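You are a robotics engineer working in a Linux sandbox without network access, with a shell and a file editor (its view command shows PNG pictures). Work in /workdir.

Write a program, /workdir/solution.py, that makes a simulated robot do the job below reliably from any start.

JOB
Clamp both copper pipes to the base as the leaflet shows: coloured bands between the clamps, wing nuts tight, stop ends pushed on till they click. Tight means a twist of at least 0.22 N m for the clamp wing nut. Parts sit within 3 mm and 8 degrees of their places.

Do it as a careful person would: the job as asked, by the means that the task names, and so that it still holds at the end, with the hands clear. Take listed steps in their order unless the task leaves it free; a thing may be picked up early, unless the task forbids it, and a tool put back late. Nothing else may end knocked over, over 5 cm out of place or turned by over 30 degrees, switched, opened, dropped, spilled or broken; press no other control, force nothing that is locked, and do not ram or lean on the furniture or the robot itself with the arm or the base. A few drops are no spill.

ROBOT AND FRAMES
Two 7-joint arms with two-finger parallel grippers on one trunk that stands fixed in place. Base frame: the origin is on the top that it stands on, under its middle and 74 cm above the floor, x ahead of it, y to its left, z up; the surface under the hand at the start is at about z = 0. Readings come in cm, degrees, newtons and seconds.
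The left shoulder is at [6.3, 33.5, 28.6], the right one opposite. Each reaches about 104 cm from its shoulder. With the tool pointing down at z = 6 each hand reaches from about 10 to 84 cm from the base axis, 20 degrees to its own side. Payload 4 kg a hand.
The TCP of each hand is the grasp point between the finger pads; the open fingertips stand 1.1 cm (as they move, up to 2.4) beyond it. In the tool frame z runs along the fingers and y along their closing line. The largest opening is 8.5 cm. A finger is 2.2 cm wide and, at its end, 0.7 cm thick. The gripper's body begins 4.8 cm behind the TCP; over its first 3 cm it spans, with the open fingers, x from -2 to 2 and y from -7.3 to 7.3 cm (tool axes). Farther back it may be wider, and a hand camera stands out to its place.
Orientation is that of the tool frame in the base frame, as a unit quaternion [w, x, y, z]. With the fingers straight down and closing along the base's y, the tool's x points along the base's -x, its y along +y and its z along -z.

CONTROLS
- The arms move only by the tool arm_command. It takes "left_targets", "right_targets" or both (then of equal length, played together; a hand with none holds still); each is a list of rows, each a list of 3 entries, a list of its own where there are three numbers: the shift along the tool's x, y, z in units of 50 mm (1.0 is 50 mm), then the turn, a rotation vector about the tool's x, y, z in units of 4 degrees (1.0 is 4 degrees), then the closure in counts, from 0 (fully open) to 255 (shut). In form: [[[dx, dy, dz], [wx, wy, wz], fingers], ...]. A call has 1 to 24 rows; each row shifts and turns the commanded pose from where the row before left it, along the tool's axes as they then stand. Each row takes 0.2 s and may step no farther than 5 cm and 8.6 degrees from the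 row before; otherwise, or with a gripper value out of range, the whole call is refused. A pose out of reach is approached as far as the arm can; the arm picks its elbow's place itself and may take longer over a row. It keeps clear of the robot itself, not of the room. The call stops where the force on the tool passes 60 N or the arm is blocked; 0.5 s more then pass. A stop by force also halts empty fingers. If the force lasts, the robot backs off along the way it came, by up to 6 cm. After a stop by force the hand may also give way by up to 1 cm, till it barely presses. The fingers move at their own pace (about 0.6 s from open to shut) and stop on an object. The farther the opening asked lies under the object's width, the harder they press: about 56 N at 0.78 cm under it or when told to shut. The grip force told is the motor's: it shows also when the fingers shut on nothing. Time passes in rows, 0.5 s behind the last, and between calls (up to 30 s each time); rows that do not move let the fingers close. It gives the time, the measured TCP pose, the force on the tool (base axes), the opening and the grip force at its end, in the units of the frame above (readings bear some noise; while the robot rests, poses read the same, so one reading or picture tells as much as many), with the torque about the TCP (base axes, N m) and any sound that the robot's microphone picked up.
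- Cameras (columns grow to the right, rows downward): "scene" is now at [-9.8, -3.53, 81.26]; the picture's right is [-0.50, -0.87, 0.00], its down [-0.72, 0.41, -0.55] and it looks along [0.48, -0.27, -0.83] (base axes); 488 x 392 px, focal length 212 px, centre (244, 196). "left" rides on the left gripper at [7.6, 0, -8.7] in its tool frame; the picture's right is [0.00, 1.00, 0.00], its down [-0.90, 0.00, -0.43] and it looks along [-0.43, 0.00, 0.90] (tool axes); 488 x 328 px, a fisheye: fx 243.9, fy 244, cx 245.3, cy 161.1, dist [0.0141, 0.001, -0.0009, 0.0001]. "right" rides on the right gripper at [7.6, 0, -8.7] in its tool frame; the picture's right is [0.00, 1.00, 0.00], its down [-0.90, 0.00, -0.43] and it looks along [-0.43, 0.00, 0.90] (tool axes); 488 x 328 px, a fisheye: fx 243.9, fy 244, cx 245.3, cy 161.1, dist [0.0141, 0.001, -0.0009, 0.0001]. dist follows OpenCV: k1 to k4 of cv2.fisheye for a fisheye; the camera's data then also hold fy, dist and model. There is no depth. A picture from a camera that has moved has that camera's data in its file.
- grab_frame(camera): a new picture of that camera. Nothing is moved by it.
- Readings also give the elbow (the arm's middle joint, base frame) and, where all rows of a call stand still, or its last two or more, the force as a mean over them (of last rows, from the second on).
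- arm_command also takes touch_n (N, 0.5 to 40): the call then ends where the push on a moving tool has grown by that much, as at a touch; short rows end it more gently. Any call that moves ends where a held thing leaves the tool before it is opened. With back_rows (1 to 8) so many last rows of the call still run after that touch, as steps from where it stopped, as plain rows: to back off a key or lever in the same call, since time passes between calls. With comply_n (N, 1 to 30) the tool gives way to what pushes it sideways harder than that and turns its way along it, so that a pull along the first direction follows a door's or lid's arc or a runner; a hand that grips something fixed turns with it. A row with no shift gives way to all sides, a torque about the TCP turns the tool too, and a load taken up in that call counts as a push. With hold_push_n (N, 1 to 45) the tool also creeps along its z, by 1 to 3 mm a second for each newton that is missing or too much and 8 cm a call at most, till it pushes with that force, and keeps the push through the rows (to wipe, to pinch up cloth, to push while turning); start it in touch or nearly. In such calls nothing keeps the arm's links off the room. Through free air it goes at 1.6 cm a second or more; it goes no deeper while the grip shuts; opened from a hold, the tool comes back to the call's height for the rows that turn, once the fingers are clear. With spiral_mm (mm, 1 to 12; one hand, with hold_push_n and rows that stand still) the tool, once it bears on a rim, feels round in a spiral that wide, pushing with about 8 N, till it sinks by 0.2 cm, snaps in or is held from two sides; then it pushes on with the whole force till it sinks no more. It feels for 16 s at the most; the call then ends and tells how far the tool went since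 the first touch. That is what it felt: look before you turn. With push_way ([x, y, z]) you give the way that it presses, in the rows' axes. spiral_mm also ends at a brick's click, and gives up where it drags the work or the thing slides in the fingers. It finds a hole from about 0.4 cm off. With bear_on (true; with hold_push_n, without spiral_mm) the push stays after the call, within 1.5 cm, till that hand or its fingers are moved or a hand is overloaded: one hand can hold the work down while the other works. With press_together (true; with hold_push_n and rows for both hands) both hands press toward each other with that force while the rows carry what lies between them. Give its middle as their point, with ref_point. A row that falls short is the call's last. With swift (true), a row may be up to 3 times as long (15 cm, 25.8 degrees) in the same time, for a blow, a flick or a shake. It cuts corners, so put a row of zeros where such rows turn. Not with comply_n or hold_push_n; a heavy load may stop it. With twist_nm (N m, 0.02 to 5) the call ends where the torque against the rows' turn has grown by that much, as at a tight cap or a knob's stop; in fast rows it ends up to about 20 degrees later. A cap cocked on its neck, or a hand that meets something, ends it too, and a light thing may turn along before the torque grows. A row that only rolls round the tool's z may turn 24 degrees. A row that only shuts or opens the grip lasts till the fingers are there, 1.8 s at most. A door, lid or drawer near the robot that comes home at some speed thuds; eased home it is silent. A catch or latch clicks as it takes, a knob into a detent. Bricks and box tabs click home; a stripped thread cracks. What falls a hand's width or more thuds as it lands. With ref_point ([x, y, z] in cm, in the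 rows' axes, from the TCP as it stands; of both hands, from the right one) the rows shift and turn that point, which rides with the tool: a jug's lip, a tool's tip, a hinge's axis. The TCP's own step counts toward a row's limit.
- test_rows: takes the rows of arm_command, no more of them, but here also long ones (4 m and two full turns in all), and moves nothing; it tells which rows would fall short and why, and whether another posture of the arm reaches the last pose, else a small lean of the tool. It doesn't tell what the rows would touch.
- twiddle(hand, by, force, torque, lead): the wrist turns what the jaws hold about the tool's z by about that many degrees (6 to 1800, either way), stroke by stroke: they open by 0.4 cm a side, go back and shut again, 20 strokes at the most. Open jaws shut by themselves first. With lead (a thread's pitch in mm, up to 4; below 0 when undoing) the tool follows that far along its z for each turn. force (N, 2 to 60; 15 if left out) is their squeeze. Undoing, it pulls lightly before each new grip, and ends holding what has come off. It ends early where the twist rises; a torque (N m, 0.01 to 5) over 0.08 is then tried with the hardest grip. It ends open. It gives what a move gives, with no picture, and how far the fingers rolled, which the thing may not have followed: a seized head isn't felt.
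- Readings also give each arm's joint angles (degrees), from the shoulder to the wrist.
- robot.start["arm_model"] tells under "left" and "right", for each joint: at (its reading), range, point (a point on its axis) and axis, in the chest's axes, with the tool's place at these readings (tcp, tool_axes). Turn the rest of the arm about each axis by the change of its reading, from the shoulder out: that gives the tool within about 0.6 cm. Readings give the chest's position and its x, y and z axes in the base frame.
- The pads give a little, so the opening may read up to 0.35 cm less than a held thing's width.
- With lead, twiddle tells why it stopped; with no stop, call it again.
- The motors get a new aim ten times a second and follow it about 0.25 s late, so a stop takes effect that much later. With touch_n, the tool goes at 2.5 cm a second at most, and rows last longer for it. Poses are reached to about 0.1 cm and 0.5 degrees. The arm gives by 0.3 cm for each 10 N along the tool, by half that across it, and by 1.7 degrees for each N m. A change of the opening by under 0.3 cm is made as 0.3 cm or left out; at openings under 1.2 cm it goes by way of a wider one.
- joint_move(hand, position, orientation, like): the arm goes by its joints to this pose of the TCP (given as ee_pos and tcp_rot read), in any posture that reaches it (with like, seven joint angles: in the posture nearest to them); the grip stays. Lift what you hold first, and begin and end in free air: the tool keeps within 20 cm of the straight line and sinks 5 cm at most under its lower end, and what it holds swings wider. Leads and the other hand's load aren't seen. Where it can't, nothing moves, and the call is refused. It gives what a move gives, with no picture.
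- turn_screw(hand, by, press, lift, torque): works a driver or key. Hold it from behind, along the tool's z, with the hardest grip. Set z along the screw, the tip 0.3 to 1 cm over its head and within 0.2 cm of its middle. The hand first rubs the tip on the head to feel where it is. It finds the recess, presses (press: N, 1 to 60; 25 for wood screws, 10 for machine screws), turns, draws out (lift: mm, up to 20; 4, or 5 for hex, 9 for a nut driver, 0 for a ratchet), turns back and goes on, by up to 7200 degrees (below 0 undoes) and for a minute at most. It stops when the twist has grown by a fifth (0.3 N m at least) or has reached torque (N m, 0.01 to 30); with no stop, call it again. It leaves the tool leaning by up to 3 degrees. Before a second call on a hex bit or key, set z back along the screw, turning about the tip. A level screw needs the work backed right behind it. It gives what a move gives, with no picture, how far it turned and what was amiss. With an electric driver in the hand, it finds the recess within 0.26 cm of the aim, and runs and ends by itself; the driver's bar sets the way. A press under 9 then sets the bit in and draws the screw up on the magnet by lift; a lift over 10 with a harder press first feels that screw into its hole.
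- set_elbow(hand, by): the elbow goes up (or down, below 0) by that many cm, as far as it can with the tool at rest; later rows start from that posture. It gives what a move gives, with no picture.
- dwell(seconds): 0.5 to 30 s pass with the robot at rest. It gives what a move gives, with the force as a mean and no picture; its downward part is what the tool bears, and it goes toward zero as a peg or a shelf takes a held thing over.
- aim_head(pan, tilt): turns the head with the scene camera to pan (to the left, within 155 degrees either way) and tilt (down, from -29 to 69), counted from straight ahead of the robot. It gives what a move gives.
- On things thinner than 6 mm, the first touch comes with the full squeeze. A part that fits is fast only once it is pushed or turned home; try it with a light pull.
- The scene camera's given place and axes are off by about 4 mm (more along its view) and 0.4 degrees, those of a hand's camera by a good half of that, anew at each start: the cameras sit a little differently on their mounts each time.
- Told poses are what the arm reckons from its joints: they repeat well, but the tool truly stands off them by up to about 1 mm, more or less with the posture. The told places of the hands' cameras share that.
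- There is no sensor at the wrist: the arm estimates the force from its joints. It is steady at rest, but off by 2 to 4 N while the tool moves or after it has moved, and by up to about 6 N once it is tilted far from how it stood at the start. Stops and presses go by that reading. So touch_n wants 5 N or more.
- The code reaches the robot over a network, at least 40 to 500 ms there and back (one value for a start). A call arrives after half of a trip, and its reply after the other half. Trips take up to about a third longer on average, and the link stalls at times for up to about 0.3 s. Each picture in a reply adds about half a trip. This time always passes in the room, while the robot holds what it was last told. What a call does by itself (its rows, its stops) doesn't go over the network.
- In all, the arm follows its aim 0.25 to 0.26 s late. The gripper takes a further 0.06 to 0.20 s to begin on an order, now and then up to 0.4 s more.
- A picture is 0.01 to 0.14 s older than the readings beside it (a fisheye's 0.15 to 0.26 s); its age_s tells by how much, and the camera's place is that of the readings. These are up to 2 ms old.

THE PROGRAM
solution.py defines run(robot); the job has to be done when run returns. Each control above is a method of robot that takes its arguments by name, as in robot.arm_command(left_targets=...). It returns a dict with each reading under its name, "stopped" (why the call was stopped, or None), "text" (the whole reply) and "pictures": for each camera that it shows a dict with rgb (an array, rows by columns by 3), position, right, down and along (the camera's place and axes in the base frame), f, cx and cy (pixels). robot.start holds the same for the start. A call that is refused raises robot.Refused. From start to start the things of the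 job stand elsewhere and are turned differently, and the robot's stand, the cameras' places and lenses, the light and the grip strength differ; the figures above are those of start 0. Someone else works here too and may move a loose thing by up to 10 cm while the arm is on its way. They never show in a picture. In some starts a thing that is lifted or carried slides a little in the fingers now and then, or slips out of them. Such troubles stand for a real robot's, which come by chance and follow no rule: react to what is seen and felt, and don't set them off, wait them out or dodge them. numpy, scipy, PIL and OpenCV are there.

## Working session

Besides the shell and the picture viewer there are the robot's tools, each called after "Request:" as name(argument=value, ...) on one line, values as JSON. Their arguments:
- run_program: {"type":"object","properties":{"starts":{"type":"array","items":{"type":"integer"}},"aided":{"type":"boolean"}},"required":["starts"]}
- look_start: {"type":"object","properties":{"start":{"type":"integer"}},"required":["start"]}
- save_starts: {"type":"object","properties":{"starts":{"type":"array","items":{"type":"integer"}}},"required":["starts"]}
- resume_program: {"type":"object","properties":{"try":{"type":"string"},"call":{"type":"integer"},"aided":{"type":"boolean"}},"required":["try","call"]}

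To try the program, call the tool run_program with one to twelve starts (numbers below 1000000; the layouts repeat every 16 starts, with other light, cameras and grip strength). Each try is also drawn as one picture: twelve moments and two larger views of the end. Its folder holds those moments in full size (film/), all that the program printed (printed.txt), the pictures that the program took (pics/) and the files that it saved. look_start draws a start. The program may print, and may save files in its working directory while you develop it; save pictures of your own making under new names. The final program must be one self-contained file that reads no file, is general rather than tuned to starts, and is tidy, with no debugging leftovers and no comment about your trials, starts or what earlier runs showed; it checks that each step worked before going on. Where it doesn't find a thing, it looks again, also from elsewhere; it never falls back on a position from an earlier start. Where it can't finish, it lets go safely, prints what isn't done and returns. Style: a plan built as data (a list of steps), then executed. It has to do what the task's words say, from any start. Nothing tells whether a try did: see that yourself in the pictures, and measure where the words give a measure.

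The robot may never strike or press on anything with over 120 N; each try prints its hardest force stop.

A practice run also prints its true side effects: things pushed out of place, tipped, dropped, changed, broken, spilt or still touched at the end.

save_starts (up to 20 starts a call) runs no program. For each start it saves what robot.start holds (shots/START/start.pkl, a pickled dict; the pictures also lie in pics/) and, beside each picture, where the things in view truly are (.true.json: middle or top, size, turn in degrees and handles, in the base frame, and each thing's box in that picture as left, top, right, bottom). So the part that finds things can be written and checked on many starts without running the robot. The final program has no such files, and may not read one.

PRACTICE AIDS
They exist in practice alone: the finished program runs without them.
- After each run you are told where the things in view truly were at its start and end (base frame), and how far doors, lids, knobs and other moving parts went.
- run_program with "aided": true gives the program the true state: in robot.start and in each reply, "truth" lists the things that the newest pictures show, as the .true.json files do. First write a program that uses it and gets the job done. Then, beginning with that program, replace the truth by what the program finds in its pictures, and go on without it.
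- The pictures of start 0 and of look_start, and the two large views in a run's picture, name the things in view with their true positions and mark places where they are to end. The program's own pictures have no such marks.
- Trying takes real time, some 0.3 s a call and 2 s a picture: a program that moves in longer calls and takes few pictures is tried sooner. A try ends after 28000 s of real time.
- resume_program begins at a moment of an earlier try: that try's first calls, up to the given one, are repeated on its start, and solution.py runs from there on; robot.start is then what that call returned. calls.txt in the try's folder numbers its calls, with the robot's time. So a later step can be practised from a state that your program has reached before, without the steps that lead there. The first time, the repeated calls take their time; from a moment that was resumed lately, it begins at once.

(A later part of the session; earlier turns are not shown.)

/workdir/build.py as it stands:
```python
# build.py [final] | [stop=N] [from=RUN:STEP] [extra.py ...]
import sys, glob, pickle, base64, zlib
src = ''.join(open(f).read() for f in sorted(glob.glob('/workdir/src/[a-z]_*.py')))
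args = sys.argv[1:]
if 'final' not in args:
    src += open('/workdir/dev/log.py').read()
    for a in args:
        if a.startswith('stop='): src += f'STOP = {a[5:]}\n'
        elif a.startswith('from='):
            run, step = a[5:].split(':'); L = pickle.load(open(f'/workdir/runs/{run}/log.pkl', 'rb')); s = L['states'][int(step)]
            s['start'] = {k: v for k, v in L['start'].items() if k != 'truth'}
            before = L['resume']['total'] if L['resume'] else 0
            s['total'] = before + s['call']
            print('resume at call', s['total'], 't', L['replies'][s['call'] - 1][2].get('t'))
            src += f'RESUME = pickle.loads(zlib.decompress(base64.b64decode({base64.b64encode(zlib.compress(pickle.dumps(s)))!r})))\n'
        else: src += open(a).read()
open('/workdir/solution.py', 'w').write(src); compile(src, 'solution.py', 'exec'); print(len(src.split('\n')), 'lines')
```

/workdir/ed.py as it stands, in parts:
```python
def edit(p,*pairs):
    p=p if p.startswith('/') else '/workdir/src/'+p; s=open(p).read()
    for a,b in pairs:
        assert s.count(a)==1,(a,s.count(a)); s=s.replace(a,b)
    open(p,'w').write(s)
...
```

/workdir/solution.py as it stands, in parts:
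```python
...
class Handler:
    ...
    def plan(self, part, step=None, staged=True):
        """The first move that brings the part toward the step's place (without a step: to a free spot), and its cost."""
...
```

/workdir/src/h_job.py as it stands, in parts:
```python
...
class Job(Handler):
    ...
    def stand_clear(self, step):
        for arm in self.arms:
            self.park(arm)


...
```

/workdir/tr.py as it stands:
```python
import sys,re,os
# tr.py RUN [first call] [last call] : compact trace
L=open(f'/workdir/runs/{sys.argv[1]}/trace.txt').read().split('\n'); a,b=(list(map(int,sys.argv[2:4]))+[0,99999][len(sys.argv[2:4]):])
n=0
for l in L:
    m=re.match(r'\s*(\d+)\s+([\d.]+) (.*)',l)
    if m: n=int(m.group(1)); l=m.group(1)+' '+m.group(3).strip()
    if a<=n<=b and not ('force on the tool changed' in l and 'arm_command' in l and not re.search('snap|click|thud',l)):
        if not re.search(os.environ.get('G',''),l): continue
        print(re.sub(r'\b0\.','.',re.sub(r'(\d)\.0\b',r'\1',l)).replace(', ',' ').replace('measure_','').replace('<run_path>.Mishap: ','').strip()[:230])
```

```bash
cd /workdir; cat src/h_job.py
```

```text
# ---------------------------------------------------------------- the job

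NUT_START, NUT_HOME, NUT_GRIP_Z, PITCH = 5.5, 4.7, 5.15, 0.125
TIGHT = 0.55
CAP_HOME, CAP_DEPTH = 15.6, 2.2


@dataclass(eq=False)
class Step:
    """A step of the plan. A part goes to one of `places` from the offset `entry`, both in the base's frame.

    `arm`, `grasp` and `place` tell how the part was last brought there.
    """
    text: str
    action: object
    kind: Kind = None
    places: list = ()
    entry: np.ndarray = None
    roll: float = 0.0
    mishaps: int = 0
    arm: Arm = None
    grasp: Grasp = None
    place: np.ndarray = None

    @property
    def gape(self):
        """The opening with which the fingers leave the part; the pipes lie close together."""
        return min(8.5, self.grasp.width + (0.6 if self.kind in PIPES else 1.3))

    def way(self, tool, at, base):
        """The tool's poses high over the entry, at the entry and at the place."""
        shift = pose(base[:3, :3] @ self.entry)
        return [overhead(shift @ tool, self.kind, shift @ at), shift @ tool, tool]

    def sits(self, part, slide=0.15):
        """Whether a part, as measured, is at the step's place. A stud holds it there; a pipe may be off by `slide`."""
        allowed = (0.4, slide if self.kind in PIPES else 0.45, 0.01)
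        angle = min(apart(part.pose @ symmetry, self.places[0])[1] for symmetry in self.kind.symmetries)
        return (np.abs(part.centre - self.places[0][:3, 3]) < allowed).all() and angle < 6

    def penalty(self, arm, tools, base):
        """The camera should be on the base's side, and the fingers level.

        A stop end goes on from the arm's own side, as the other arm has to brace.
        """
        inward = base[:3, :3] @ unit(-self.places[0][:3, 3] * Y)
        if self.kind is CAP and inward[1] * arm.side > 0:
            return np.inf
        return 25 * (1 - tools[:, :3, 0] @ inward) + 200 * np.abs(tools[:, 2, 1])


class Job(Handler):
    """The actions of the plan's steps."""

    def prepare(self, step):
        self.look_around()

    def clear_site(self, step):
        """Move loose parts out from where the pipes and the hands have to go."""
        for _ in range(8):
            self.find_missing()
            in_the_way = [part for part in self.bench.loose if part.score > SURE and self.bench.within(part.corners, SITE).any()]
            if not in_the_way:
                return
            move = self.take(in_the_way[0])
            self.set_down(move.arm, [move.end], [move.rest])
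        raise Mishap('parts keep lying in the way')

    def fetch(self, step):
        """Take a part so that it can be fitted, if need be by way of the table."""
        part = self.choose(step)
        for _ in range(5):
            move = self.take(part, step)
            if move.rest is None:
                step.arm, step.grasp, step.place = move.arm, move.grasp, inv(self.bench.base) @ move.end
                return
            self.measure_held(move.arm, move.arm.look())
            part = self.set_down(move.arm, [move.end], [move.rest])
        raise Mishap(f'the {step.kind.name} cannot be brought to lie as needed')

    def fitted_at(self, kind, place):
        return min((part for part in self.bench.fitted if part.kind is kind), key=lambda part: length(part.centre - place[:3, 3]))

    def pipe_of(self, step):
        return self.fitted_at(RED_PIPE if step.places[0][0, 3] < 0 else BLUE_PIPE, step.places[0])

    def measure_fitted(self, view, part, others=(), clamped=False):
        """Find a part of the assembly near where it should be; tells whether it was. A `clamped` pipe is only measured across.

        A picture tells distance poorly, so a part seen at about the expected height is taken to be at it.
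        """
        bench, shape = self.bench, part.kind.shape
        along = FIXED if clamped else (2.4 if part.kind in (*PIPES, CAP) else 0.45, 0.15)
        roll = (20, 10) if part.kind is CAP else FIXED
        yaw = {NUT: (84, 12), SHELL: (16, 4), PLATE: (16, 4)}.get(part.kind, (2, 1))
        spread = (0.2, 0, 0, 0, 0, 2) if clamped else (0.2, 0.2, 0.1, 0.3, 0.3, 2)
        others = [*others, *bench.assembly(but=part)]
        frame, support = track(view, shape, bench.base @ part.pose, [(0.45, 0.15), along, FIXED, FIXED, roll, yaw],
                               spread, others, bench.base)
        sunk = max(0, (bench.base @ part.pose - frame)[2, 3])
        if support < 0.68 or tone_match(view, shape, raised(frame, sunk), others) < 0.5:
            return False
        frame = inv(bench.base) @ frame
        sight, rise = (frame - inv(bench.base) @ view.camera)[:3, 3], (frame - part.pose)[2, 3]
        part.pose = pose(-sight * rise / sight[2]) @ frame if abs(rise) < 0.45 else frame
        return True

    def views_of_assembly(self, part):
        """Views of a part's place, each with the base measured in it; the first from a hand that is already there."""
        bench = self.bench
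        at = (bench.base @ part.pose)[:3, 3]
        near = [arm.look() for arm in self.arms if length(arm.tool[:3, 3] - at) < 14 and part.kind is not CAP]
        for view in itertools.chain(near, self.views_of((at + bench.base[:3, 3]) / 2, 16)):
            try:
                bench.measure_base(view, [(part.kind.shape, bench.base @ part.pose)])
            except Mishap:
                continue
            yield view

    def is_there(self, part, looks=4):
        return any(self.measure_fitted(view, part) for view in itertools.islice(self.views_of_assembly(part), looks))

    def landed(self, step):
        """The step's part, if a mishap has left it at or near its place."""
        part = Part(step.kind, step.places[0])
        if step.arm and self.is_there(part):
            self.missing = [other for other in self.missing if not self.bench.within(other.centre[None], SITE).all()]
            return part
        return None

    def aim(self, step):
        """Look at the held part and its place. Returns the way by which it gets there.

        At a pipe's end the base is out of sight, so the clamped pipe tells where it is.
        """
        bench, arm, view = self.bench, step.arm, step.arm.look()
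        self.measure_held(arm, view)
        held = [(arm.held.kind.shape, view.tool @ arm.held.pose)]
        if step.kind is CAP:
            pipe, clamped = self.pipe_of(step), step.places[0] @ pose(X * -CAP_HOME)
            bench.base, pipe.pose = levelled(bench.base), clamped
            if not self.measure_fitted(view, pipe, held, clamped=True):
                raise Mishap("the pipe's end is not seen where it was")
            bench.base, pipe.pose = bench.base @ pipe.pose @ inv(clamped), clamped
        else:
            bench.measure_base(view, held)
        at = bench.base @ step.place
        return step.way(at @ inv(arm.held.pose), at, bench.base)

    def bring_over(self, step):
        at = self.bench.base @ step.place
        self.go(step.arm, [step.way(at @ inv(step.arm.held.pose), at, self.bench.base)], roll=step.roll)

    def line_up(self, step):
        """Bring the held part to the entry of its place. Returns the tool's poses there and at the place."""
        arm = step.arm
        self.bring_over(step)
        over, entry, tool = self.aim(step)
        arm.move(over)
        if arm.touch(entry, 12, pace=0.5):
            raise Mishap(f'something is in the way of the {step.kind.name}')
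        for _ in range(3):
            arm.settle(entry)
            _, entry, tool = self.aim(step)
            if np.less(apart(arm.tool, entry), (0.3, 4)).all():
                break
        arm.settle(entry)
        return entry, tool

    def feel_in(self, step, short=0.25, force=7):
        """Push the held part gently toward its place, till it is within `short` of it."""
        arm = step.arm
        for _ in range(4):
            entry, tool = self.line_up(step)
            way = unit(tool[:3, 3] - entry[:3, 3])
            arm.touch(pose(0.6 * way) @ tool, force)
            if (tool - arm.tool)[:3, 3] @ way > short:
                arm.play([(0 * X, 0 * X)], hold_push_n=10, spiral_mm=3, push_way=(way @ tool[:3, :3]).tolist())
            if (tool - arm.tool)[:3, 3] @ way < short + 0.15:
                return
            arm.move(pose(way * ((entry - arm.tool)[:3, 3] @ way)) @ arm.tool)
        raise Mishap(f'the {step.kind.name} does not go to its place')

    def reseat(self, step, part):
        """Take hold again of a part that sits badly. A pipe that lies in its grooves is slid along; else it is fitted anew."""
        arm, symmetries = step.arm, np.array(part.kind.symmetries)
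        frames = self.bench.base @ part.pose @ symmetries
        self.park(self.other(arm))
        arm.grip(step.gape)
        best = self.go(arm, [[raised(tool, 8), tool] for tool in frames @ step.grasp.tool])
        self.grab(arm, part, frames[best], step.grasp)
        if step.sits(part, np.inf):
            arm.settle(pose(self.bench.base[:3, 1] * -part.centre[1]) @ arm.tool)
        else:
            step.place = step.places[0] @ symmetries[best]
            self.lift(arm)
            self.feel_in(step)

    def put_on(self, step):
        """Fit a shell, plate or pipe, and see that it sits right."""
        part = self.landed(step)
        for attempt in itertools.count():
            if part and step.sits(part):
                self.bench.fitted.append(part)
                return
            if attempt == 4:
                raise Mishap(f'the {step.kind.name} does not stay at its place')
            if part:
                self.reseat(step, part)
            else:
                self.fetch(step)
                self.feel_in(step)
            self.let_go(step.arm, step.gape)
            part = Part(step.kind, step.places[0])
            if not self.is_there(part):
                self.missing.append(Part(step.kind, self.bench.base @ step.places[0]))
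                raise Mishap(f'the {step.kind.name} is not seen at its place')

    # ---- wing nuts

    def start_nut(self, step):
        """Set a nut on its stud and turn it till the thread holds it against a light pull."""
        if nut := self.landed(step):
            self.bench.fitted.append(nut)
            return
        self.fetch(step)
        arm = step.arm
        for _ in range(4):
            self.feel_in(step, 0.35, force=6)
            arm.play([(0.15 * Z, 0 * X)])
            arm.roll(step.roll, 12, PITCH * step.roll / 360)
            seated = arm.tool
            if arm.touch(raised(seated, 1.5), 7, pace=0.1):
                arm.move(seated, pace=0.15)
                self.bench.fitted.append(Part(NUT, inv(self.bench.base) @ seated @ arm.held.pose))
                self.let_go(arm, step.gape)
                return
            self.lift(arm)
        raise Mishap('the wing nut does not catch its thread')

    def tighten(self, step):
        """Turn a nut down by half turns, the fingers beside its wings, till it is tight."""
        bench, nut = self.bench, self.fitted_at(NUT, step.places[0])

        def tools():
            wings = turn_of(bench.base @ nut.pose)[2]
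            hub = bench.base @ pose((*step.places[0][:2, 3], NUT_GRIP_Z + tip_reach(0)))
            return [pose(hub[:3, 3], Z * (wings + side)) @ DOWN for side in (90, -90)]

        ways = [[raised(tool, 7), tool] for tool in tools()]
        arm = self.handiest(ways)
        arm.grip(5.2)
        side = self.go(arm, ways)
        bench.measure_base(arm.look())
        arm.settle(raised(tools()[side], 2))
        if arm.touch(tools()[side], 10):
            raise Mishap('the fingers met something on their way to the wing nut')
        arm.settle(tools()[side])
        level, elbow = tools()[side][2, 3], arm.read('elbow')[2]
        for _ in range(22):
            before, free = arm.tool, arm.twist
            arm.grip(0)
            if arm.opening < 1.2:
                bench.fitted.remove(nut)
                raise Setback('the wing nut is not on its stud')
            across = arm.opening > 2.2
            stroke = np.clip(90 - arm.chain.spin * arm.joints[6], 10, 220)
            stopped = not across and arm.roll(stroke, 7.5, 0.1, twist_nm=0.45).get('stopped')
            drawn = stopped and self.draw_up(arm, free)
            nut.pose = nut.pose @ turned(z=-turn_of(inv(before) @ arm.tool)[2])
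            borne = arm.twist
            arm.grip(5.2)
            if drawn and borne - arm.twist > 0.7 * TIGHT:
                nut.pose[2, 3] = NUT_HOME
                self.let_go(arm, 5.2)
                if not self.is_there(nut) or nut.centre[2] > NUT_HOME + 0.5:
                    raise Mishap('the wing nut is not seen down on its plate')
                return
            arm.roll(-90 if across else -180, 12, arm.tool[2, 3] - level)
            arm.lift_elbow(elbow)
        raise Mishap('the wing nut does not get tight')

    def draw_up(self, arm, free):
        """Turn on in small steps till the twist has grown well past what is asked for. Tells whether it did."""
        for _ in range(14):
            arm.roll(5, 2.5)
            if arm.twist - free > TIGHT:
                return True
        return False

    # ---- stop ends

    def touch_end(self, arm, ends, way, costs=0.0):
        """Bring the fingertips against a face along `way`, at the easiest of the tool poses `ends`."""
        back = pose(-0.9 * way)
        arm.grip(0.6)
        tool = ends[self.go(arm, [[raised(back @ tool, 8), tool] for tool in ends], bias=costs)]
        if arm.touch(back @ tool, 10) or not arm.touch(inv(back) @ tool, 6, pace=0.15):
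            raise Mishap("the fingers do not meet the pipe's end where they should")

    def leave_end(self, arm, way):
        arm.move(pose(-1.5 * way) @ arm.tool, pace=0.5)
        arm.move(raised(arm.tool, 8))

    @contextlib.contextmanager
    def braced(self, pipe, helper):
        """The helper's fingertips stand against the pipe's brass end meanwhile, or the base would slide away."""
        frame = self.bench.base @ pipe.pose
        end = frame @ pose((-BRASS_END - 1.1, 0, -1.1))
        stances = grid((0, 12, -12), (0, -12, -25), (0, 180))
        ends = [end @ turned(x=tilt) @ turned(y=lean) @ DOWN @ turned(z=half_turn) @ pose(Z * -tip_reach(0))
                for tilt, lean, half_turn in stances]
        self.touch_end(helper, ends, frame[:3, 0], np.abs(stances) @ (3, 2.5, 0))
        try:
            yield
        finally:
            self.leave_end(helper, frame[:3, 0])

    def shove(self, arm, way, limit):
        """Push along `way` till a click is heard or the force reaches the limit; then ease off."""
        start, sent = arm.tool, 0.0
        rest, step = arm.read('wrist_force'), 0.2 * way @ start[:3, :3]
        while sent < 8 and not self.clicked() and (rest - arm.read('wrist_force')) @ way < limit:
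            arm.play([(step, 0 * X)] * 2 + [(0 * X, 0 * X)] * 2)
            sent += 0.4
        slack = sent - (arm.tool - start)[:3, 3] @ way
        arm.play([(step * -slack, 0 * X)] * 5)

    def clicked(self):
        return 'snap' in self.link.heard or 'click' in self.link.heard

    def push_on(self, step):
        """Set a stop end on its pipe and push it on as far as an upright hand can."""
        if self.landed(step):
            return
        pipe = self.pipe_of(step)
        self.fetch(step)
        self.bring_over(step)
        self.link.heard = ''
        with self.braced(pipe, self.other(step.arm)):
            self.feel_in(step, CAP_DEPTH - 0.3, force=8)
            try:
                self.shove(step.arm, -(self.bench.base @ pipe.pose)[:3, 0], 30)
            finally:
                self.let_go(step.arm, step.gape)

    def press_home(self, step):
        """See that a stop end is home on its pipe; one that has not clicked is pressed on with the fingertips."""
        bench, pipe = self.bench, self.pipe_of(step)
        for pressed in range(3):
            cap = Part(CAP, pipe.pose @ pose(X * CAP_HOME))
            if not self.is_there(cap):
                self.missing.append(Part(CAP, bench.base @ cap.pose))
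                raise Setback('the stop end is not on its pipe')
            short = (inv(pipe.pose) @ cap.pose)[0, 3] - CAP_HOME
            if short < (0.6 if self.clicked() else 0.25 if pressed else -np.inf):
                bench.fitted.append(cap)
                return
            face = raised(levelled(bench.base @ pipe.pose), PIPE_Z) @ pose(X * (CAP_HOME + short + CAP_SHAPE.high[0]))
            arm, way = max(self.arms, key=lambda arm: arm.side * face[1, 0]), -face[:3, 0]
            self.park(arm)
            with self.braced(pipe, self.other(arm)):
                stances = grid((0, 15, -15, 30, -30), (45, 35, 25))
                ends = [face @ turned(x=tilt) @ turned(y=lean) @ DOWN @ pose((-1.1, 0, -tip_reach(0))) for tilt, lean in stances]
                self.touch_end(arm, ends, way, np.abs(stances) @ (1.5, -3))
                self.shove(arm, way, 48)
                self.leave_end(arm, way)
        raise Mishap('the stop end does not click')

    def stand_clear(self, step):
        for arm in self.arms:
            self.park(arm)


def make_plan():
    """The leaflet's steps, in their order."""
    def on_studs(text, action, kind, height, turns, half_height, roll=0.0):
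        entry = Z * (STUD_TOP + 0.6 + half_height - height)
        return [Step(f'{text} on stud {number}', action, kind, [pose((0, y, height)) @ turn for turn in turns], entry, roll)
                for number, y in ((1, -STUD_Y), (2, STUD_Y))]

    across = turned(z=90)
    pipes = [(RED_PIPE, pose((-GROOVE_X, 0, PIPE_Z), Z * 90)), (BLUE_PIPE, pose((GROOVE_X, 0, PIPE_Z), Z * -90))]
    nuts = on_studs('start a wing nut', Job.start_nut, NUT, NUT_START, [turned(z=45 * i) for i in range(4)], 0, 240)
    nut_steps = [step for number, nut in enumerate(nuts, 1)
                 for step in (nut, Step(f'tighten the wing nut on stud {number}', Job.tighten, NUT, nut.places))]
    on_pipe = pose(X * CAP_HOME, np.outer((0, 18, -18), X))
    cap_steps = [Step(f'{text} the {kind.name}', action, CAP, place @ on_pipe, place[:3, 0] * (CAP_DEPTH + 0.7))
                 for kind, place in pipes
                 for text, action in (('push a stop end onto', Job.push_on), ('see the stop end home on', Job.press_home))]
    return [
        Step('find the base and the parts', Job.prepare),
        *on_studs('put a lower shell', Job.put_on, SHELL, 1.7, [across], 0.9),
        Step('clear the way for the pipes', Job.clear_site),
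        *[Step(f'lay the {kind.name} in the shells', Job.put_on, kind, [place], 2 * Z) for kind, place in pipes],
        *on_studs('put an upper shell', Job.put_on, SHELL, 3.55, [across @ DOWN], 0.9),
        *on_studs('put a cover plate', Job.put_on, PLATE, 4.25, [across], 0.5),
        *nut_steps,
        Step('clear the way for the stop ends', Job.clear_site),
        *cap_steps,
        Step('take the hands away', Job.stand_clear),
    ]


def run(robot):
    job, plan, number = Job(robot), make_plan(), 0
    while number < len(plan):
        step = plan[number]
        try:
            step.action(job, step)
            number += 1
        except Mishap as mishap:
            print(f'{step.text}: {mishap}')
            job.recover()
            step.mishaps += 1
            number -= isinstance(mishap, Setback)
            if step.mishaps == 6:
                print('Not done:', '; '.join(step.text for step in plan[number:]))
                return
    print('Done.')
```

```bash
cd /workdir; cat dev/log.py; cat sm.sh; cat ed.py
```

```text
# ---- development only: logging
import pickle, time, sys, base64, zlib, traceback
REPLIES = []; STATES = {}; OUT = open('trace.txt', 'w'); CALLS = [0]; NOW = {}
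def trace(*a):
    print(f"{CALLS[0]:4d} {NOW.get('t', 0):6.1f}", *a, file=OUT); OUT.flush()
def rnd(v, n=2): return (np.round(np.asarray(v, float), n) + 0).tolist()
def pz(T): return f'{rnd(T[:3, 3])}{rnd(turn_of(T), 0)}'
def dz(A, B): return f'{rnd(B[:3, 3] - A[:3, 3])}{rnd(turn_of(B @ inv(A)), 1)}'
_call = Link.call
def logged_call(self, control, **k):
    CALLS[0] += 1
    try: r = _call(self, control, **k)
    except Refusal as e:
        REPLIES.append((control, k, str(e))); trace('   REFUSED', control, str(e)[:200]); raise
    NOW.update(r)
    REPLIES.append((control, k, {**r, 'pictures': {c: {a: b for a, b in p.items() if a != 'rgb'} for c, p in (r.get('pictures') or {}).items()}}))
    if r.get('stopped') or r.get('heard'): trace('   *', control, str(r.get('stopped'))[:70], r.get('heard') or '')
    return r
Link.call = logged_call
def hook(cls, name, before=None, after=None):
    f = getattr(cls, name)
    def g(*a, **k):
        t = time.process_time(); b = before(*a, **k) if before else None
        r = f(*a, **k)
        s = after(r, b, *a, **k) if after else None
        t = time.process_time() - t
        if s: trace(' ', name, s, f'cpu {t:.0f}' if t > 3 else '')
        return r
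    setattr(cls, name, g)
def part_text(p): return f'{p.kind.name.split()[-1]} {rnd(p.centre, 1)} up{rnd(p.pose[2, :3], 1)} {p.score:.2f}'
def true_near(word, at):
    T = [t for t in NOW.get('truth') or [] if word in t['name']]
    if not T: return ''
    t = min(T, key=lambda t: length(np.subtract(t['centre'], at[:3, 3])))
    return f"TRUE {t['centre']} {t['yaw']} {t['tilt']}"
def word(kind): return {'red pipe': 'red b', 'blue pipe': 'blue b', 'stop end': 'stop'}.get(kind.name, kind.name.split()[-1])
SUPPORT = [0]
_track = track
def track(*a, **k):
    r = _track(*a, **k); SUPPORT[0] = round(r[1], 2); return r
hook(Handler, 'look_around', after=lambda r, b, s: f'base {pz(s.bench.base)} mounts {[pz(a.mount) for a in s.arms]}\n      ' + '\n      '.join(part_text(p) for p in s.bench.loose))
hook(Handler, 'choose', after=lambda r, b, *a: part_text(r))
hook(Handler, 'inspect', after=lambda r, b, s, arm, p: f'{arm.name} {part_text(r)} moved {rnd(apart(r.pose, p.pose), 1)} {true_near(word(r.kind), r.pose)}')
hook(Handler, 'take', after=lambda m, b, *a: f'{m.arm.name} lean {np.degrees(np.arccos(-(m.start @ m.grasp.tool)[2, 2].clip(-1, 1))):.0f} open {m.arm.opening} q{rnd(m.arm.joints, 0)} ' + ('final' if m.rest is None else f'stage {rnd(m.end[:3, 3], 0)}'))
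hook(Handler, 'measure_held', before=lambda s, arm, v: arm.held.pose, after=lambda r, b, s, arm, v: f'{dz(b, arm.held.pose)} s{SUPPORT[0]} at {rnd((v.tool @ arm.held.pose)[:3, 3])} {true_near(word(arm.held.kind), v.tool @ arm.held.pose)}')
hook(Bench, 'measure_base', before=lambda s, *a: s.base, after=lambda r, b, s, *a: f'{dz(b, s.base)} s{SUPPORT[0]} at {rnd(s.base[:3, 3])}')
hook(Handler, 'set_down', after=lambda r, *a: part_text(r))
hook(Handler, 'search', after=lambda r, b, s, kind, v: f'{kind.name} {r}')
hook(Handler, 'recover', before=lambda s: trace('  RECOVER', traceback.format_exc().strip().split('\n')[-1], [l.split(' in ')[-1] for l in traceback.format_exc().split('\n') if 'File' in l and ' in g' != l[-5:]]))
hook(Job, 'measure_fitted', before=lambda s, v, p, *a, **k: p.pose, after=lambda r, b, s, v, p, *a, **k: f'{r} {dz(b, p.pose)} s{SUPPORT[0]} {true_near(word(p.kind), s.bench.base @ p.pose)}')
hook(Job, 'line_up', after=lambda r, b, *a: NOW.update(aimed=r[1]))
hook(Job, 'feel_in', after=lambda r, b, s, st, *a, **k: f'{dz(NOW["aimed"], st.arm.tool)} F{rnd(st.arm.read("wrist_force"), 0)} q{rnd(st.arm.joints, 0)}')
hook(Job, 'reseat', after=lambda *a: 'done')
hook(Handler, 'lift', after=lambda r, b, s, arm: None)
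hook(Job, 'draw_up', before=lambda *a: len(REPLIES), after=lambda r, b, s, a, free: f'{r} free {free} ' + ' '.join(f"{x[2][a.name + '_ft_torque'][2]}" for x in REPLIES[b:]) + f' o{a.opening} q{rnd(a.joints, 0)}')
hook(Job, 'touch_end', after=lambda r, b, s, arm, *a: f'{pz(arm.tool)} F{rnd(arm.read("wrist_force"), 0)} q{rnd(arm.joints, 0)}')
hook(Job, 'shove', before=lambda *a: len(REPLIES), after=lambda r, b, s, arm, way, limit: f'{s.clicked()} ' + ' '.join(f"{x[2][arm.name + '_ee_pos'][1]:.1f}:{x[2][arm.name + '_wrist_force'][1]:.0f}/{x[2][s.other(arm).name + '_wrist_force'][1]:.0f}" for x in REPLIES[b:] if arm.name + '_targets' in x[1]))
KINDS = {k.name: k for k in LOOSE_KINDS}
def dump(job):
    b = job.bench; P = lambda L: [(p.kind.name, p.pose.copy(), p.score) for p in L]
    return dict(call=CALLS[0], heard=job.link.heard, base=b.base, fitted=P(b.fitted), loose=P(b.loose), bare=np.packbits(b.bare), field=np.packbits(b.field), fixtures=b.fixtures, mounts=[a.mount for a in job.arms], closures=[a.closure for a in job.arms])
def restore(job, s):
    b = job.bench; P = lambda L: [Part(KINDS[k], T, c) for k, T, c in L]
    b.base, b.fitted, b.loose, b.fixtures = s['base'], P(s['fitted']), P(s['loose']), s['fixtures']
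    job.link.heard = s.get('heard', '')
    b.bare = np.unpackbits(s['bare'])[:b.bare.size].reshape(b.bare.shape) > 0
    b.field = np.unpackbits(s['field'])[:b.bare.size].reshape(b.bare.shape) > 0 if 'field' in s else (MAP[..., 0] > 12) & (MAP[..., 0] < 45) & (abs(MAP[..., 1] - b.base[1, 3]) < 35)
    for a, m, c in zip(job.arms, s['mounts'], s['closures']): a.mount, a.closure = m, c
RESUME = None; STOP = None
_make_plan, _run = make_plan, run
def make_plan():
    plan = _make_plan()
    for i, step in enumerate(plan):
        def action(job, st, i=i, f=step.action):
            NOW['job'] = job
            if RESUME and i == RESUME['step'] and i not in STATES: restore(job, RESUME)
            STATES.setdefault(i, dict(dump(job), step=i)); trace(f'STEP {i}', st.text, f'cpu {time.process_time():.0f}')
            f(job, st)
        step.action = action
    return plan[RESUME['step'] if RESUME else 0:STOP]
def run(robot):
    if RESUME: robot.start = {**RESUME['start'], **robot.start}
    start = {k: v for k, v in robot.start.items() if k != 'pictures'}
    try: _run(robot)
    finally:
        trace('END', f'cpu {time.process_time():.0f}')
        pickle.dump(dict(start=start, replies=REPLIES, states=STATES, resume=RESUME), open('log.pkl', 'wb'))
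_recover = Handler.recover; FAILS = [0]
def counted_recover(self):
    FAILS[0] += 1
    if FAILS[0] > MAX_FAILS: trace('GIVE UP', traceback.format_exc().strip().split('\n')[-1]); raise SystemExit
    _recover(self)
MAX_FAILS = 6
Handler.recover = counted_recover
_run2 = run
def run(robot):
    try: _run2(robot)
    except SystemExit: print('dev: gave up')
# sm.sh RUN : short summary of every start of a run
for d in runs/$1_*; do r=$(basename $d); echo "== $r $(tail -1 $d/printed.txt | cut -c1-60)"; G="${2:-RECOVER|GIVE|shove|draw_up|REFUSED|thud|crack}" python3 tr.py $r | sed "s/\['run' 'action'/[/; s/'//g" | cut -c1-${3:-170}; done
def edit(p,*pairs):
    p=p if p.startswith('/') else '/workdir/src/'+p; s=open(p).read()
    for a,b in pairs:
        assert s.count(a)==1,(a,s.count(a)); s=s.replace(a,b)
    open(p,'w').write(s)
def between(p,start,end,new):
    p='/workdir/src/'+p; s=open(p).read(); assert s.count(start)==1,(start,s.count(start)); i=s.index(start); j=s.index(end,i+1) if end else len(s)
    open(p,'w').write(s[:i]+new+s[j:])
```

```bash
cd /workdir; cat > e1.py <<'EOF'
from ed import *
edit('h_job.py',("""                print('Not done:', '; '.join(step.text for step in plan[number:]))
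                return
""","""                print('Not done:', '; '.join(step.text for step in plan[number:-1]) or step.text)
                with contextlib.suppress(Mishap):
                    job.stand_clear(step)
                return
"""))
EOF
python3 e1.py; python3 build.py final; cp solution.py /tmp/final_038.py; tail -22 solution.py; python3 -m pyflakes solution.py 2>&1 | head
```

```text
1966 lines
        Step('take the hands away', Job.stand_clear),
    ]


def run(robot):
    job, plan, number = Job(robot), make_plan(), 0
    while number < len(plan):
        step = plan[number]
        try:
            step.action(job, step)
            number += 1
        except Mishap as mishap:
            print(f'{step.text}: {mishap}')
            job.recover()
            step.mishaps += 1
            number -= isinstance(mishap, Setback)
            if step.mishaps == 6:
                print('Not done:', '; '.join(step.text for step in plan[number:-1]) or step.text)
                with contextlib.suppress(Mishap):
                    job.stand_clear(step)
                return
    print('Done.')
python3.13: No module named pyflakes
```

Request:
run_program(starts=[143,144,145,146,147,148,149,150,151,152,153,154])

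```text
start 143: the program ran to its end; ended at 1719 s after 754 calls; force stops 0; side effects: none; picture: runs/038_start143/film.png
truly, at the start (base frame, cm): 
truly, at the end (base frame, cm): clamp shell middle [32.9, 27.8, 1.7], turned 90.0 degrees; clamp shell middle [32.9, 27.7, 3.5], turned 90.0 degrees; clamp cover plate middle [33.0, 15.6, 4.2], turned 90.0 degrees; clamp shell middle [32.9, 15.8, 1.7], turned 90.0 degrees; clamp shell middle [32.9, 15.8, 3.5], turned -90.0 degrees; clamp cover plate middle [32.9, 27.8, 4.2], turned -90.0 degrees; red banded pipe middle [31.1, 23.7, 2.6], turned 180.0 degrees; blue banded pipe middle [34.7, 19.6, 2.6], turned -6.0 degrees; clamp wing nut middle [33.0, 27.7, 5.8], turned -77.0 degrees; clamp wing nut middle [33.0, 15.7, 5.8], turned 67.0 degrees; pipe stop end middle [34.7, 6.1, 2.6], turned -28.0 degrees; pipe stop end middle [31.2, 37.2, 2.6], turned -73.0 degrees; red pipe holder middle [45.3, 46.4, 0.8], turned -82.0 degrees
Done.

start 144: the program ran to its end; ended at 1478 s after 787 calls; force stops 0; side effects: none; picture: runs/038_start144/film.png
truly, at the start (base frame, cm): clamp shell middle [12.1, -13.3, 0.9], turned 170.0 degrees; clamp shell middle [21.2, 11.6, 0.9], turned -66.0 degrees; clamp cover plate middle [28.6, 2.2, 0.5], turned -2.0 degrees; clamp shell middle [33.4, -55.0, 0.9], turned -123.0 degrees; clamp shell middle [15.3, -42.8, 0.9], turned -63.0 degrees; clamp cover plate middle [20.8, -18.2, 0.5], turned 31.0 degrees; red banded pipe middle [45.6, -2.4, 1.9], turned -96.0 degrees; blue banded pipe middle [47.8, -38.0, 1.9], turned -110.0 degrees; clamp wing nut middle [34.5, 6.7, 0.6], turned -150.0 degrees; clamp wing nut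 middle [32.3, -43.1, 0.6], turned 5.0 degrees; pipe stop end middle [14.6, -5.9, 1.5], turned 73.0 degrees; pipe stop end middle [17.3, -29.1, 1.5], turned 124.0 degrees; red pipe holder middle [45.6, -2.1, 0.8], turned -96.0 degrees; pipe run leaflet middle [67.2, -21.6, 13.3], turned -94.0 degrees; blue pipe holder middle [47.7, -38.3, 0.8], turned -110.0 degrees; clamp base middle [33.0, -18.0, 2.8], turned -90.0 degrees
truly, at the end (base frame, cm): clamp shell middle [32.7, -11.3, 1.7], turned 90.0 degrees; clamp shell middle [32.8, -23.3, 3.5], turned -90.0 degrees; clamp cover plate middle [32.9, -23.4, 4.2], turned 90.0 degrees; clamp shell middle [32.8, -23.4, 1.7], turned -90.0 degrees; clamp shell middle [32.7, -11.3, 3.5], turned 90.0 degrees; clamp cover plate middle [32.7, -11.3, 4.2], turned 90.0 degrees; red banded pipe middle [30.9, -15.3, 2.6], turned -180.0 degrees; blue banded pipe middle [34.6, -19.5, 2.6], turned 1.0 degrees; clamp wing nut middle [32.8, -23.4, 5.8], turned 9.0 degrees; clamp wing nut middle [32.7, -11.4, 5.8], turned -35.0 degrees; pipe stop end middle [30.9, -1.8, 2.6], turned 57.0 degrees; pipe stop end middle [34.6, -33.0, 2.6], turned 106.0 degrees; blue pipe holder middle [47.7, -38.3, 0.8], turned -110.0 degrees
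put a lower shell on stud 2: the fingers did not close on the clamp shell as they should
start a wing nut on stud 1: stopped in row 4 (right hand): the arm was blocked; the commanded pose is now the measured one
push a stop end onto the blue pipe: the stop end is held the wrong way round
Done.

start 145: the program ran to its end; ended at 1471 s after 724 calls; force stops 0; side effects: none; picture: runs/038_start145/film.png
truly, at the start (base frame, cm): clamp shell middle [21.7, 44.3, 0.9], turned 112.0 degrees; clamp shell middle [14.7, 54.8, 0.9], turned -65.0 degrees; clamp cover plate middle [20.1, 18.8, 0.5], turned -159.0 degrees; clamp shell middle [29.5, 5.3, 0.9], turned 7.0 degrees; clamp shell middle [14.1, -10.2, 0.9], turned -67.0 degrees; clamp cover plate middle [55.4, 14.7, 0.5], turned 166.0 degrees; red banded pipe middle [46.3, 41.9, 1.9], turned -105.0 degrees; blue banded pipe middle [44.9, 2.6, 1.9], turned -87.0 degrees; clamp wing nut middle [33.3, 55.6, 0.6], turned 112.0 degrees; clamp wing nut middle [39.9, -18.6, 0.6], turned 36.0 degrees; pipe stop end middle [34.4, 40.7, 1.5], turned 116.0 degrees; pipe stop end middle [11.4, 15.7, 1.5], turned 116.0 degrees; red pipe holder middle [46.4, 42.2, 0.8], turned -105.0 degrees; blue pipe holder middle [44.9, 2.3, 0.8], turned -87.0 degrees; clamp base middle [33.0, 22.0, 2.8], turned -90.0 degrees; black parts bin middle [64.0, 70.0, 3.0], turned -90.0 degrees
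truly, at the end (base frame, cm): clamp shell middle [33.1, 27.5, 1.7], turned -92.0 degrees; clamp shell middle [33.1, 27.6, 3.5], turned 88.0 degrees; clamp cover plate middle [33.1, 27.6, 4.2], turned 89.0 degrees; clamp shell middle [32.7, 15.5, 1.7], turned 88.0 degrees; clamp shell middle [32.7, 15.7, 3.5], turned 88.0 degrees; clamp cover plate middle [32.8, 15.7, 4.2], turned -91.0 degrees; red banded pipe middle [31.2, 23.7, 2.6], turned -167.0 degrees; blue banded pipe middle [34.6, 19.3, 2.6], turned 11.0 degrees; clamp wing nut middle [33.1, 27.6, 5.8], turned -159.0 degrees; clamp wing nut middle [32.8, 15.6, 5.8], turned -88.0 degrees; pipe stop end middle [34.3, 5.8, 2.6], turned -74.0 degrees; pipe stop end middle [31.5, 37.2, 2.6], turned -53.0 degrees; red pipe holder middle [46.4, 42.2, 0.8], turned -105.0 degrees
start a wing nut on stud 2: the fingers did not close on the wing nut as they should
Done.

start 146: the program ran to its end; ended at 1466 s after 715 calls; force stops 0; side effects: none; picture: runs/038_start146/film.png
truly, at the start (base frame, cm): 
truly, at the end (base frame, cm): clamp shell middle [27.8, 0.5, 1.7], turned -91.0 degrees; clamp shell middle [27.8, 0.6, 3.5], turned -91.0 degrees; clamp cover plate middle [28.0, 12.5, 4.2], turned 89.0 degrees; clamp shell middle [27.9, 12.4, 1.7], turned 89.0 degrees; clamp shell middle [27.9, 12.6, 3.5], turned 89.0 degrees; clamp cover plate middle [27.7, 0.5, 4.2], turned -91.0 degrees; red banded pipe middle [26.1, 8.6, 2.6], turned 179.0 degrees; blue banded pipe middle [29.6, 4.1, 2.6], turned -3.0 degrees; clamp wing nut middle [27.8, 0.5, 5.8], turned 111.0 degrees; clamp wing nut middle [28.0, 12.5, 5.8], turned -160.0 degrees; pipe stop end middle [29.4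, -9.4, 2.6], turned -127.0 degrees; pipe stop end middle [26.3, 22.2, 2.6], turned -177.0 degrees; black parts bin middle [59.0, 55.0, 3.0], turned -90.0 degrees
Done.

start 147: the program ran to its end; ended at 1750 s after 815 calls; force stops 0; side effects: none; picture: runs/038_start147/film.png
truly, at the start (base frame, cm): clamp shell middle [10.9, 14.7, 0.9], turned 4.0 degrees; clamp shell middle [22.1, 37.1, 0.9], turned -109.0 degrees; clamp cover plate middle [29.3, 56.5, 0.5], turned 93.0 degrees; clamp shell middle [24.9, -2.5, 0.9], turned -37.0 degrees; clamp shell middle [23.3, -15.6, 0.9], turned -51.0 degrees; clamp cover plate middle [4.6, -14.4, 0.5], turned 159.0 degrees; red banded pipe middle [40.4, 34.4, 1.9], turned -101.0 degrees; blue banded pipe middle [42.4, 0.3, 1.9], turned -81.0 degrees; clamp wing nut middle [33.3, 44.9, 0.6], turned 77.0 degrees; clamp wing nut middle [31.9, -0.3, 0.6], turned -114.0 degrees; pipe stop end middle [13.1, 25.9, 1.5], turned 112.0 degrees; pipe stop end middle [17.5, 0.6, 1.5], turned 94.0 degrees; black parts bin middle [59.0, 65.0, 3.0], turned -90.0 degrees; red pipe holder middle [40.5, 34.7, 0.8], turned -101.0 degrees; blue pipe holder middle [42.5, 0.0, 0.8], turned -81.0 degrees; pipe run leaflet middle [61.3, 19.3, 13.3], turned -97.0 degrees
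truly, at the end (base frame, cm): clamp shell middle [28.1, 21.7, 1.7], turned 88.0 degrees; clamp shell middle [28.1, 21.6, 3.5], turned 88.0 degrees; clamp cover plate middle [28.2, 21.6, 4.2], turned 88.0 degrees; clamp shell middle [27.7, 9.7, 1.7], turned -92.0 degrees; clamp shell middle [27.8, 9.8, 3.5], turned 88.0 degrees; clamp cover plate middle [27.8, 9.8, 4.2], turned -92.0 degrees; red banded pipe middle [26.2, 18.0, 2.6], turned -173.0 degrees; blue banded pipe middle [29.7, 13.4, 2.6], turned 8.0 degrees; clamp wing nut middle [27.8, 9.7, 5.8], turned -163.0 degrees; clamp wing nut middle [28.1, 21.7, 5.8], turned -174.0 degrees; pipe stop end middle [29.2, -0.1, 2.6], turned -101.0 degrees; pipe stop end middle [26.6, 31.5, 2.6], turned -180.0 degrees; red pipe holder middle [40.4, 34.7, 0.8], turned -101.0 degrees; black parts bin middle [59.0, 65.0, 3.0], turned -90.0 degrees
clear the way for the pipes: stopped (left hand): the held thing left the tool; the commanded pose is now the measured one
put a cover plate on stud 2: the fingers did not close on the cover plate as they should
put a cover plate on stud 2: stopped in row 4 (left hand): the held thing left the tool; the commanded pose is now the measured one
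Done.

start 148: the program ran to its end; ended at 1680 s after 796 calls; force stops 0; side effects: none; picture: runs/038_start148/film.png
truly, at the start (base frame, cm): 
truly, at the end (base frame, cm): clamp shell middle [33.0, -24.2, 1.7], turned -89.0 degrees; clamp shell middle [33.0, -24.2, 3.5], turned -89.0 degrees; clamp cover plate middle [33.0, -24.3, 4.2], turned 90.0 degrees; clamp shell middle [32.8, -12.3, 1.7], turned -89.0 degrees; clamp shell middle [32.8, -12.2, 3.5], turned 91.0 degrees; clamp cover plate middle [32.9, -12.3, 4.2], turned -89.0 degrees; red banded pipe middle [31.1, -16.3, 2.6], turned -179.0 degrees; blue banded pipe middle [34.7, -20.4, 2.6], turned 2.0 degrees; clamp wing nut middle [33.0, -24.3, 5.8], turned -167.0 degrees; clamp wing nut middle [32.9, -12.3, 5.8], turned -30.0 degrees; pipe stop end middle [30.9, -2.8, 2.6], turned 119.0 degrees; pipe stop end middle [34.9, -33.9, 2.6], turned 13.0 degrees; blue pipe holder middle [48.4, -37.4, 0.8], turned -83.0 degrees
Done.

start 149: the program ran to its end; ended at 1458 s after 781 calls; force stops 0; side effects: none; picture: runs/038_start149/film.png
truly, at the start (base frame, cm): 
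truly, at the end (base frame, cm): clamp shell middle [32.8, 27.5, 1.7], turned 91.0 degrees; clamp shell middle [32.7, 27.6, 3.5], turned 91.0 degrees; clamp cover plate middle [32.8, 27.5, 4.2], turned -89.0 degrees; clamp shell middle [33.0, 15.5, 1.7], turned -89.0 degrees; clamp shell middle [33.0, 15.4, 3.5], turned 91.0 degrees; clamp cover plate middle [33.0, 15.6, 4.2], turned 93.0 degrees; red banded pipe middle [31.0, 23.6, 2.6], turned -179.0 degrees; blue banded pipe middle [34.7, 19.5, 2.6], turned 4.0 degrees; clamp wing nut middle [32.8, 27.5, 5.8], turned 11.0 degrees; clamp wing nut middle [33.0, 15.5, 5.8], turned -143.0 degrees; pipe stop end middle [35.0, 5.9, 2.6], turned -105.0 degrees; pipe stop end middle [30.8, 37.1, 2.6], turned -179.0 degrees; red pipe holder middle [49.6, 40.0, 0.8], turned -103.0 degrees
Done.

start 150: the program ran to its end; ended at 1487 s after 705 calls; force stops 0; side effects: none; picture: runs/038_start150/film.png
truly, at the start (base frame, cm): clamp shell middle [13.8, -20.4, 0.9], turned 85.0 degrees; clamp shell middle [25.5, 13.4, 0.9], turned -96.0 degrees; clamp cover plate middle [8.9, -9.1, 0.5], turned -41.0 degrees; clamp shell middle [36.8, -42.7, 0.9], turned -91.0 degrees; clamp shell middle [23.0, -40.4, 0.9], turned -74.0 degrees; clamp cover plate middle [13.8, -45.0, 0.5], turned 110.0 degrees; red banded pipe middle [44.2, 1.2, 1.9], turned -87.0 degrees; blue banded pipe middle [47.4, -32.6, 1.9], turned -86.0 degrees; clamp wing nut middle [39.6, 23.2, 0.6], turned -77.0 degrees; clamp wing nut middle [23.4, -55.1, 0.6], turned 25.0 degrees; pipe stop end middle [32.6, -4.5, 1.5], turned 93.0 degrees; pipe stop end middle [33.5, -35.6, 1.5], turned 80.0 degrees; blue pipe holder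 middle [47.4, -32.9, 0.8], turned -86.0 degrees; pipe run leaflet middle [65.4, -26.8, 13.3], turned -100.0 degrees; red pipe holder middle [44.1, 1.5, 0.8], turned -87.0 degrees; grey parts bin middle [64.0, -66.0, 3.0], turned -90.0 degrees
truly, at the end (base frame, cm): clamp shell middle [32.8, -11.8, 1.7], turned -92.0 degrees; clamp shell middle [32.5, -23.7, 3.5], turned -92.0 degrees; clamp cover plate middle [32.5, -23.7, 4.2], turned 88.0 degrees; clamp shell middle [32.5, -23.7, 1.7], turned 88.0 degrees; clamp shell middle [32.8, -11.8, 3.5], turned -92.0 degrees; clamp cover plate middle [32.9, -11.7, 4.2], turned -92.0 degrees; red banded pipe middle [30.9, -15.5, 2.6], turned -162.0 degrees; blue banded pipe middle [34.4, -19.9, 2.6], turned 28.0 degrees; clamp wing nut middle [32.8, -11.8, 5.8], turned -24.0 degrees; clamp wing nut middle [32.5, -23.7, 5.8], turned -95.0 degrees; pipe stop end middle [31.3, -2.0, 2.6], turned 161.0 degrees; pipe stop end middle [33.9, -33.4, 2.6], turned -97.0 degrees
Done.

start 151: the program ran to its end; ended at 1682 s after 792 calls; force stops 0; side effects: none; picture: runs/038_start151/film.png
truly, at the start (base frame, cm): 
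truly, at the end (base frame, cm): clamp shell middle [33.3, 26.8, 1.7], turned 90.0 degrees; clamp shell middle [33.3, 26.7, 3.5], turned 90.0 degrees; clamp cover plate middle [33.3, 26.8, 4.2], turned -90.0 degrees; clamp shell middle [33.2, 14.7, 1.7], turned -90.0 degrees; clamp shell middle [33.2, 14.8, 3.5], turned 90.0 degrees; clamp cover plate middle [33.3, 14.7, 4.2], turned 90.0 degrees; red banded pipe middle [31.4, 22.8, 2.6], turned 168.0 degrees; blue banded pipe middle [35.0, 18.4, 2.6], turned -9.0 degrees; clamp wing nut middle [33.3, 14.7, 5.8], turned -123.0 degrees; clamp wing nut middle [33.3, 26.7, 5.8], turned -2.0 degrees; pipe stop end middle [34.9, 4.9, 2.6], turned -110.0 degrees; pipe stop end middle [31.5, 36.3, 2.6], turned -178.0 degrees; red pipe holder middle [46.7, 37.0, 0.8], turned -93.0 degrees
start a wing nut on stud 2: the wing nut is not seen where it was
Done.

start 152: the program ran to its end; ended at 1377 s after 730 calls; force stops 0; side effects: none; picture: runs/038_start152/film.png
truly, at the start (base frame, cm): 
truly, at the end (base frame, cm): clamp shell middle [32.6, -11.3, 1.7], turned 90.0 degrees; clamp shell middle [32.6, -11.4, 3.5], turned 90.0 degrees; clamp cover plate middle [32.6, -11.4, 4.2], turned -90.0 degrees; clamp shell middle [32.6, -23.3, 1.7], turned 90.0 degrees; clamp shell middle [32.6, -23.4, 3.5], turned 90.0 degrees; clamp cover plate middle [32.7, -23.2, 4.2], turned 90.0 degrees; red banded pipe middle [30.8, -15.2, 2.6], turned 168.0 degrees; blue banded pipe middle [34.4, -19.7, 2.6], turned -13.0 degrees; clamp wing nut middle [32.6, -11.4, 5.8], turned 139.0 degrees; clamp wing nut middle [32.6, -23.4, 5.8], turned -71.0 degrees; pipe stop end middle [30.8, -1.7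, 2.6], turned 13.0 degrees; pipe stop end middle [34.4, -33.2, 2.6], turned 34.0 degrees; blue pipe holder middle [45.5, -37.0, 0.8], turned -90.0 degrees
put a lower shell on stud 1: the fingers did not close on the clamp shell as they should
Done.

start 153: the program ran to its end; ended at 1427 s after 762 calls; force stops 0; side effects: none; picture: runs/038_start153/film.png
truly, at the start (base frame, cm): clamp shell middle [26.6, 39.5, 0.9], turned -168.0 degrees; clamp shell middle [12.6, 49.8, 0.9], turned -124.0 degrees; clamp cover plate middle [53.0, 34.2, 0.5], turned 30.0 degrees; clamp shell middle [14.7, 26.2, 0.9], turned -45.0 degrees; clamp shell middle [11.5, -8.6, 0.9], turned -75.0 degrees; clamp cover plate middle [40.2, 3.6, 0.5], turned -171.0 degrees; red banded pipe middle [43.8, 40.4, 1.9], turned -94.0 degrees; blue banded pipe middle [50.9, 7.7, 1.9], turned -73.0 degrees; clamp wing nut middle [41.7, 66.8, 0.6], turned 160.0 degrees; clamp wing nut middle [33.2, -2.8, 0.6], turned -86.0 degrees; pipe stop end middle [18.6, 37.8, 1.5], turned 61.0 degrees; pipe stop end middle [17.1, 9.0, 1.5], turned 108.0 degrees; red pipe holder middle [43.8, 40.7, 0.8], turned -94.0 degrees; blue pipe holder middle [51.0, 7.4, 0.8], turned -73.0 degrees; clamp base middle [33.0, 22.0, 2.8], turned -90.0 degrees; black parts bin middle [64.0, 70.0, 3.0], turned -90.0 degrees
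truly, at the end (base frame, cm): clamp shell middle [33.1, 15.7, 1.7], turned 90.0 degrees; clamp shell middle [33.0, 27.7, 3.5], turned 90.0 degrees; clamp cover plate middle [33.1, 15.8, 4.2], turned 90.0 degrees; clamp shell middle [33.0, 27.6, 1.7], turned -90.0 degrees; clamp shell middle [33.1, 15.7, 3.5], turned 90.0 degrees; clamp cover plate middle [33.1, 27.7, 4.2], turned 90.0 degrees; red banded pipe middle [31.3, 23.9, 2.6], turned 175.0 degrees; blue banded pipe middle [34.9, 19.5, 2.6], turned -2.0 degrees; clamp wing nut middle [33.2, 15.7, 5.8], turned -121.0 degrees; clamp wing nut middle [33.1, 27.7, 5.8], turned -82.0 degrees; pipe stop end middle [34.9, 6.0, 2.6], turned 98.0 degrees; pipe stop end middle [31.2, 37.4, 2.6], turned -116.0 degrees; red pipe holder middle [43.9, 40.7, 0.8], turned -94.0 degrees
Done.

start 154: the program ran to its end; ended at 1601 s after 788 calls; force stops 0; side effects: none; picture: runs/038_start154/film.png
truly, at the start (base frame, cm): 
truly, at the end (base frame, cm): clamp shell middle [32.8, -13.5, 1.7], turned 90.0 degrees; clamp shell middle [32.8, -13.5, 3.5], turned -90.0 degrees; clamp cover plate middle [32.9, -1.5, 4.2], turned -90.0 degrees; clamp shell middle [32.9, -1.6, 1.7], turned -90.0 degrees; clamp shell middle [32.9, -1.5, 3.5], turned 90.0 degrees; clamp cover plate middle [32.9, -13.5, 4.2], turned -91.0 degrees; red banded pipe middle [31.1, -5.5, 2.6], turned 160.0 degrees; blue banded pipe middle [34.7, -9.7, 2.6], turned -16.0 degrees; clamp wing nut middle [32.9, -13.5, 5.8], turned -159.0 degrees; clamp wing nut middle [32.9, -1.5, 5.8], turned 166.0 degrees; pipe stop end middle [31.1, 8.0, 2.6], turned 86.0 degrees; pipe stop end middle [34.6, -23.2, 2.6], turned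 -63.0 degrees; scrap tray middle [30.0, 96.0, 1.5], turned -90.0 degrees
start a wing nut on stud 1: the wing nut is not seen where it was
Done.
```

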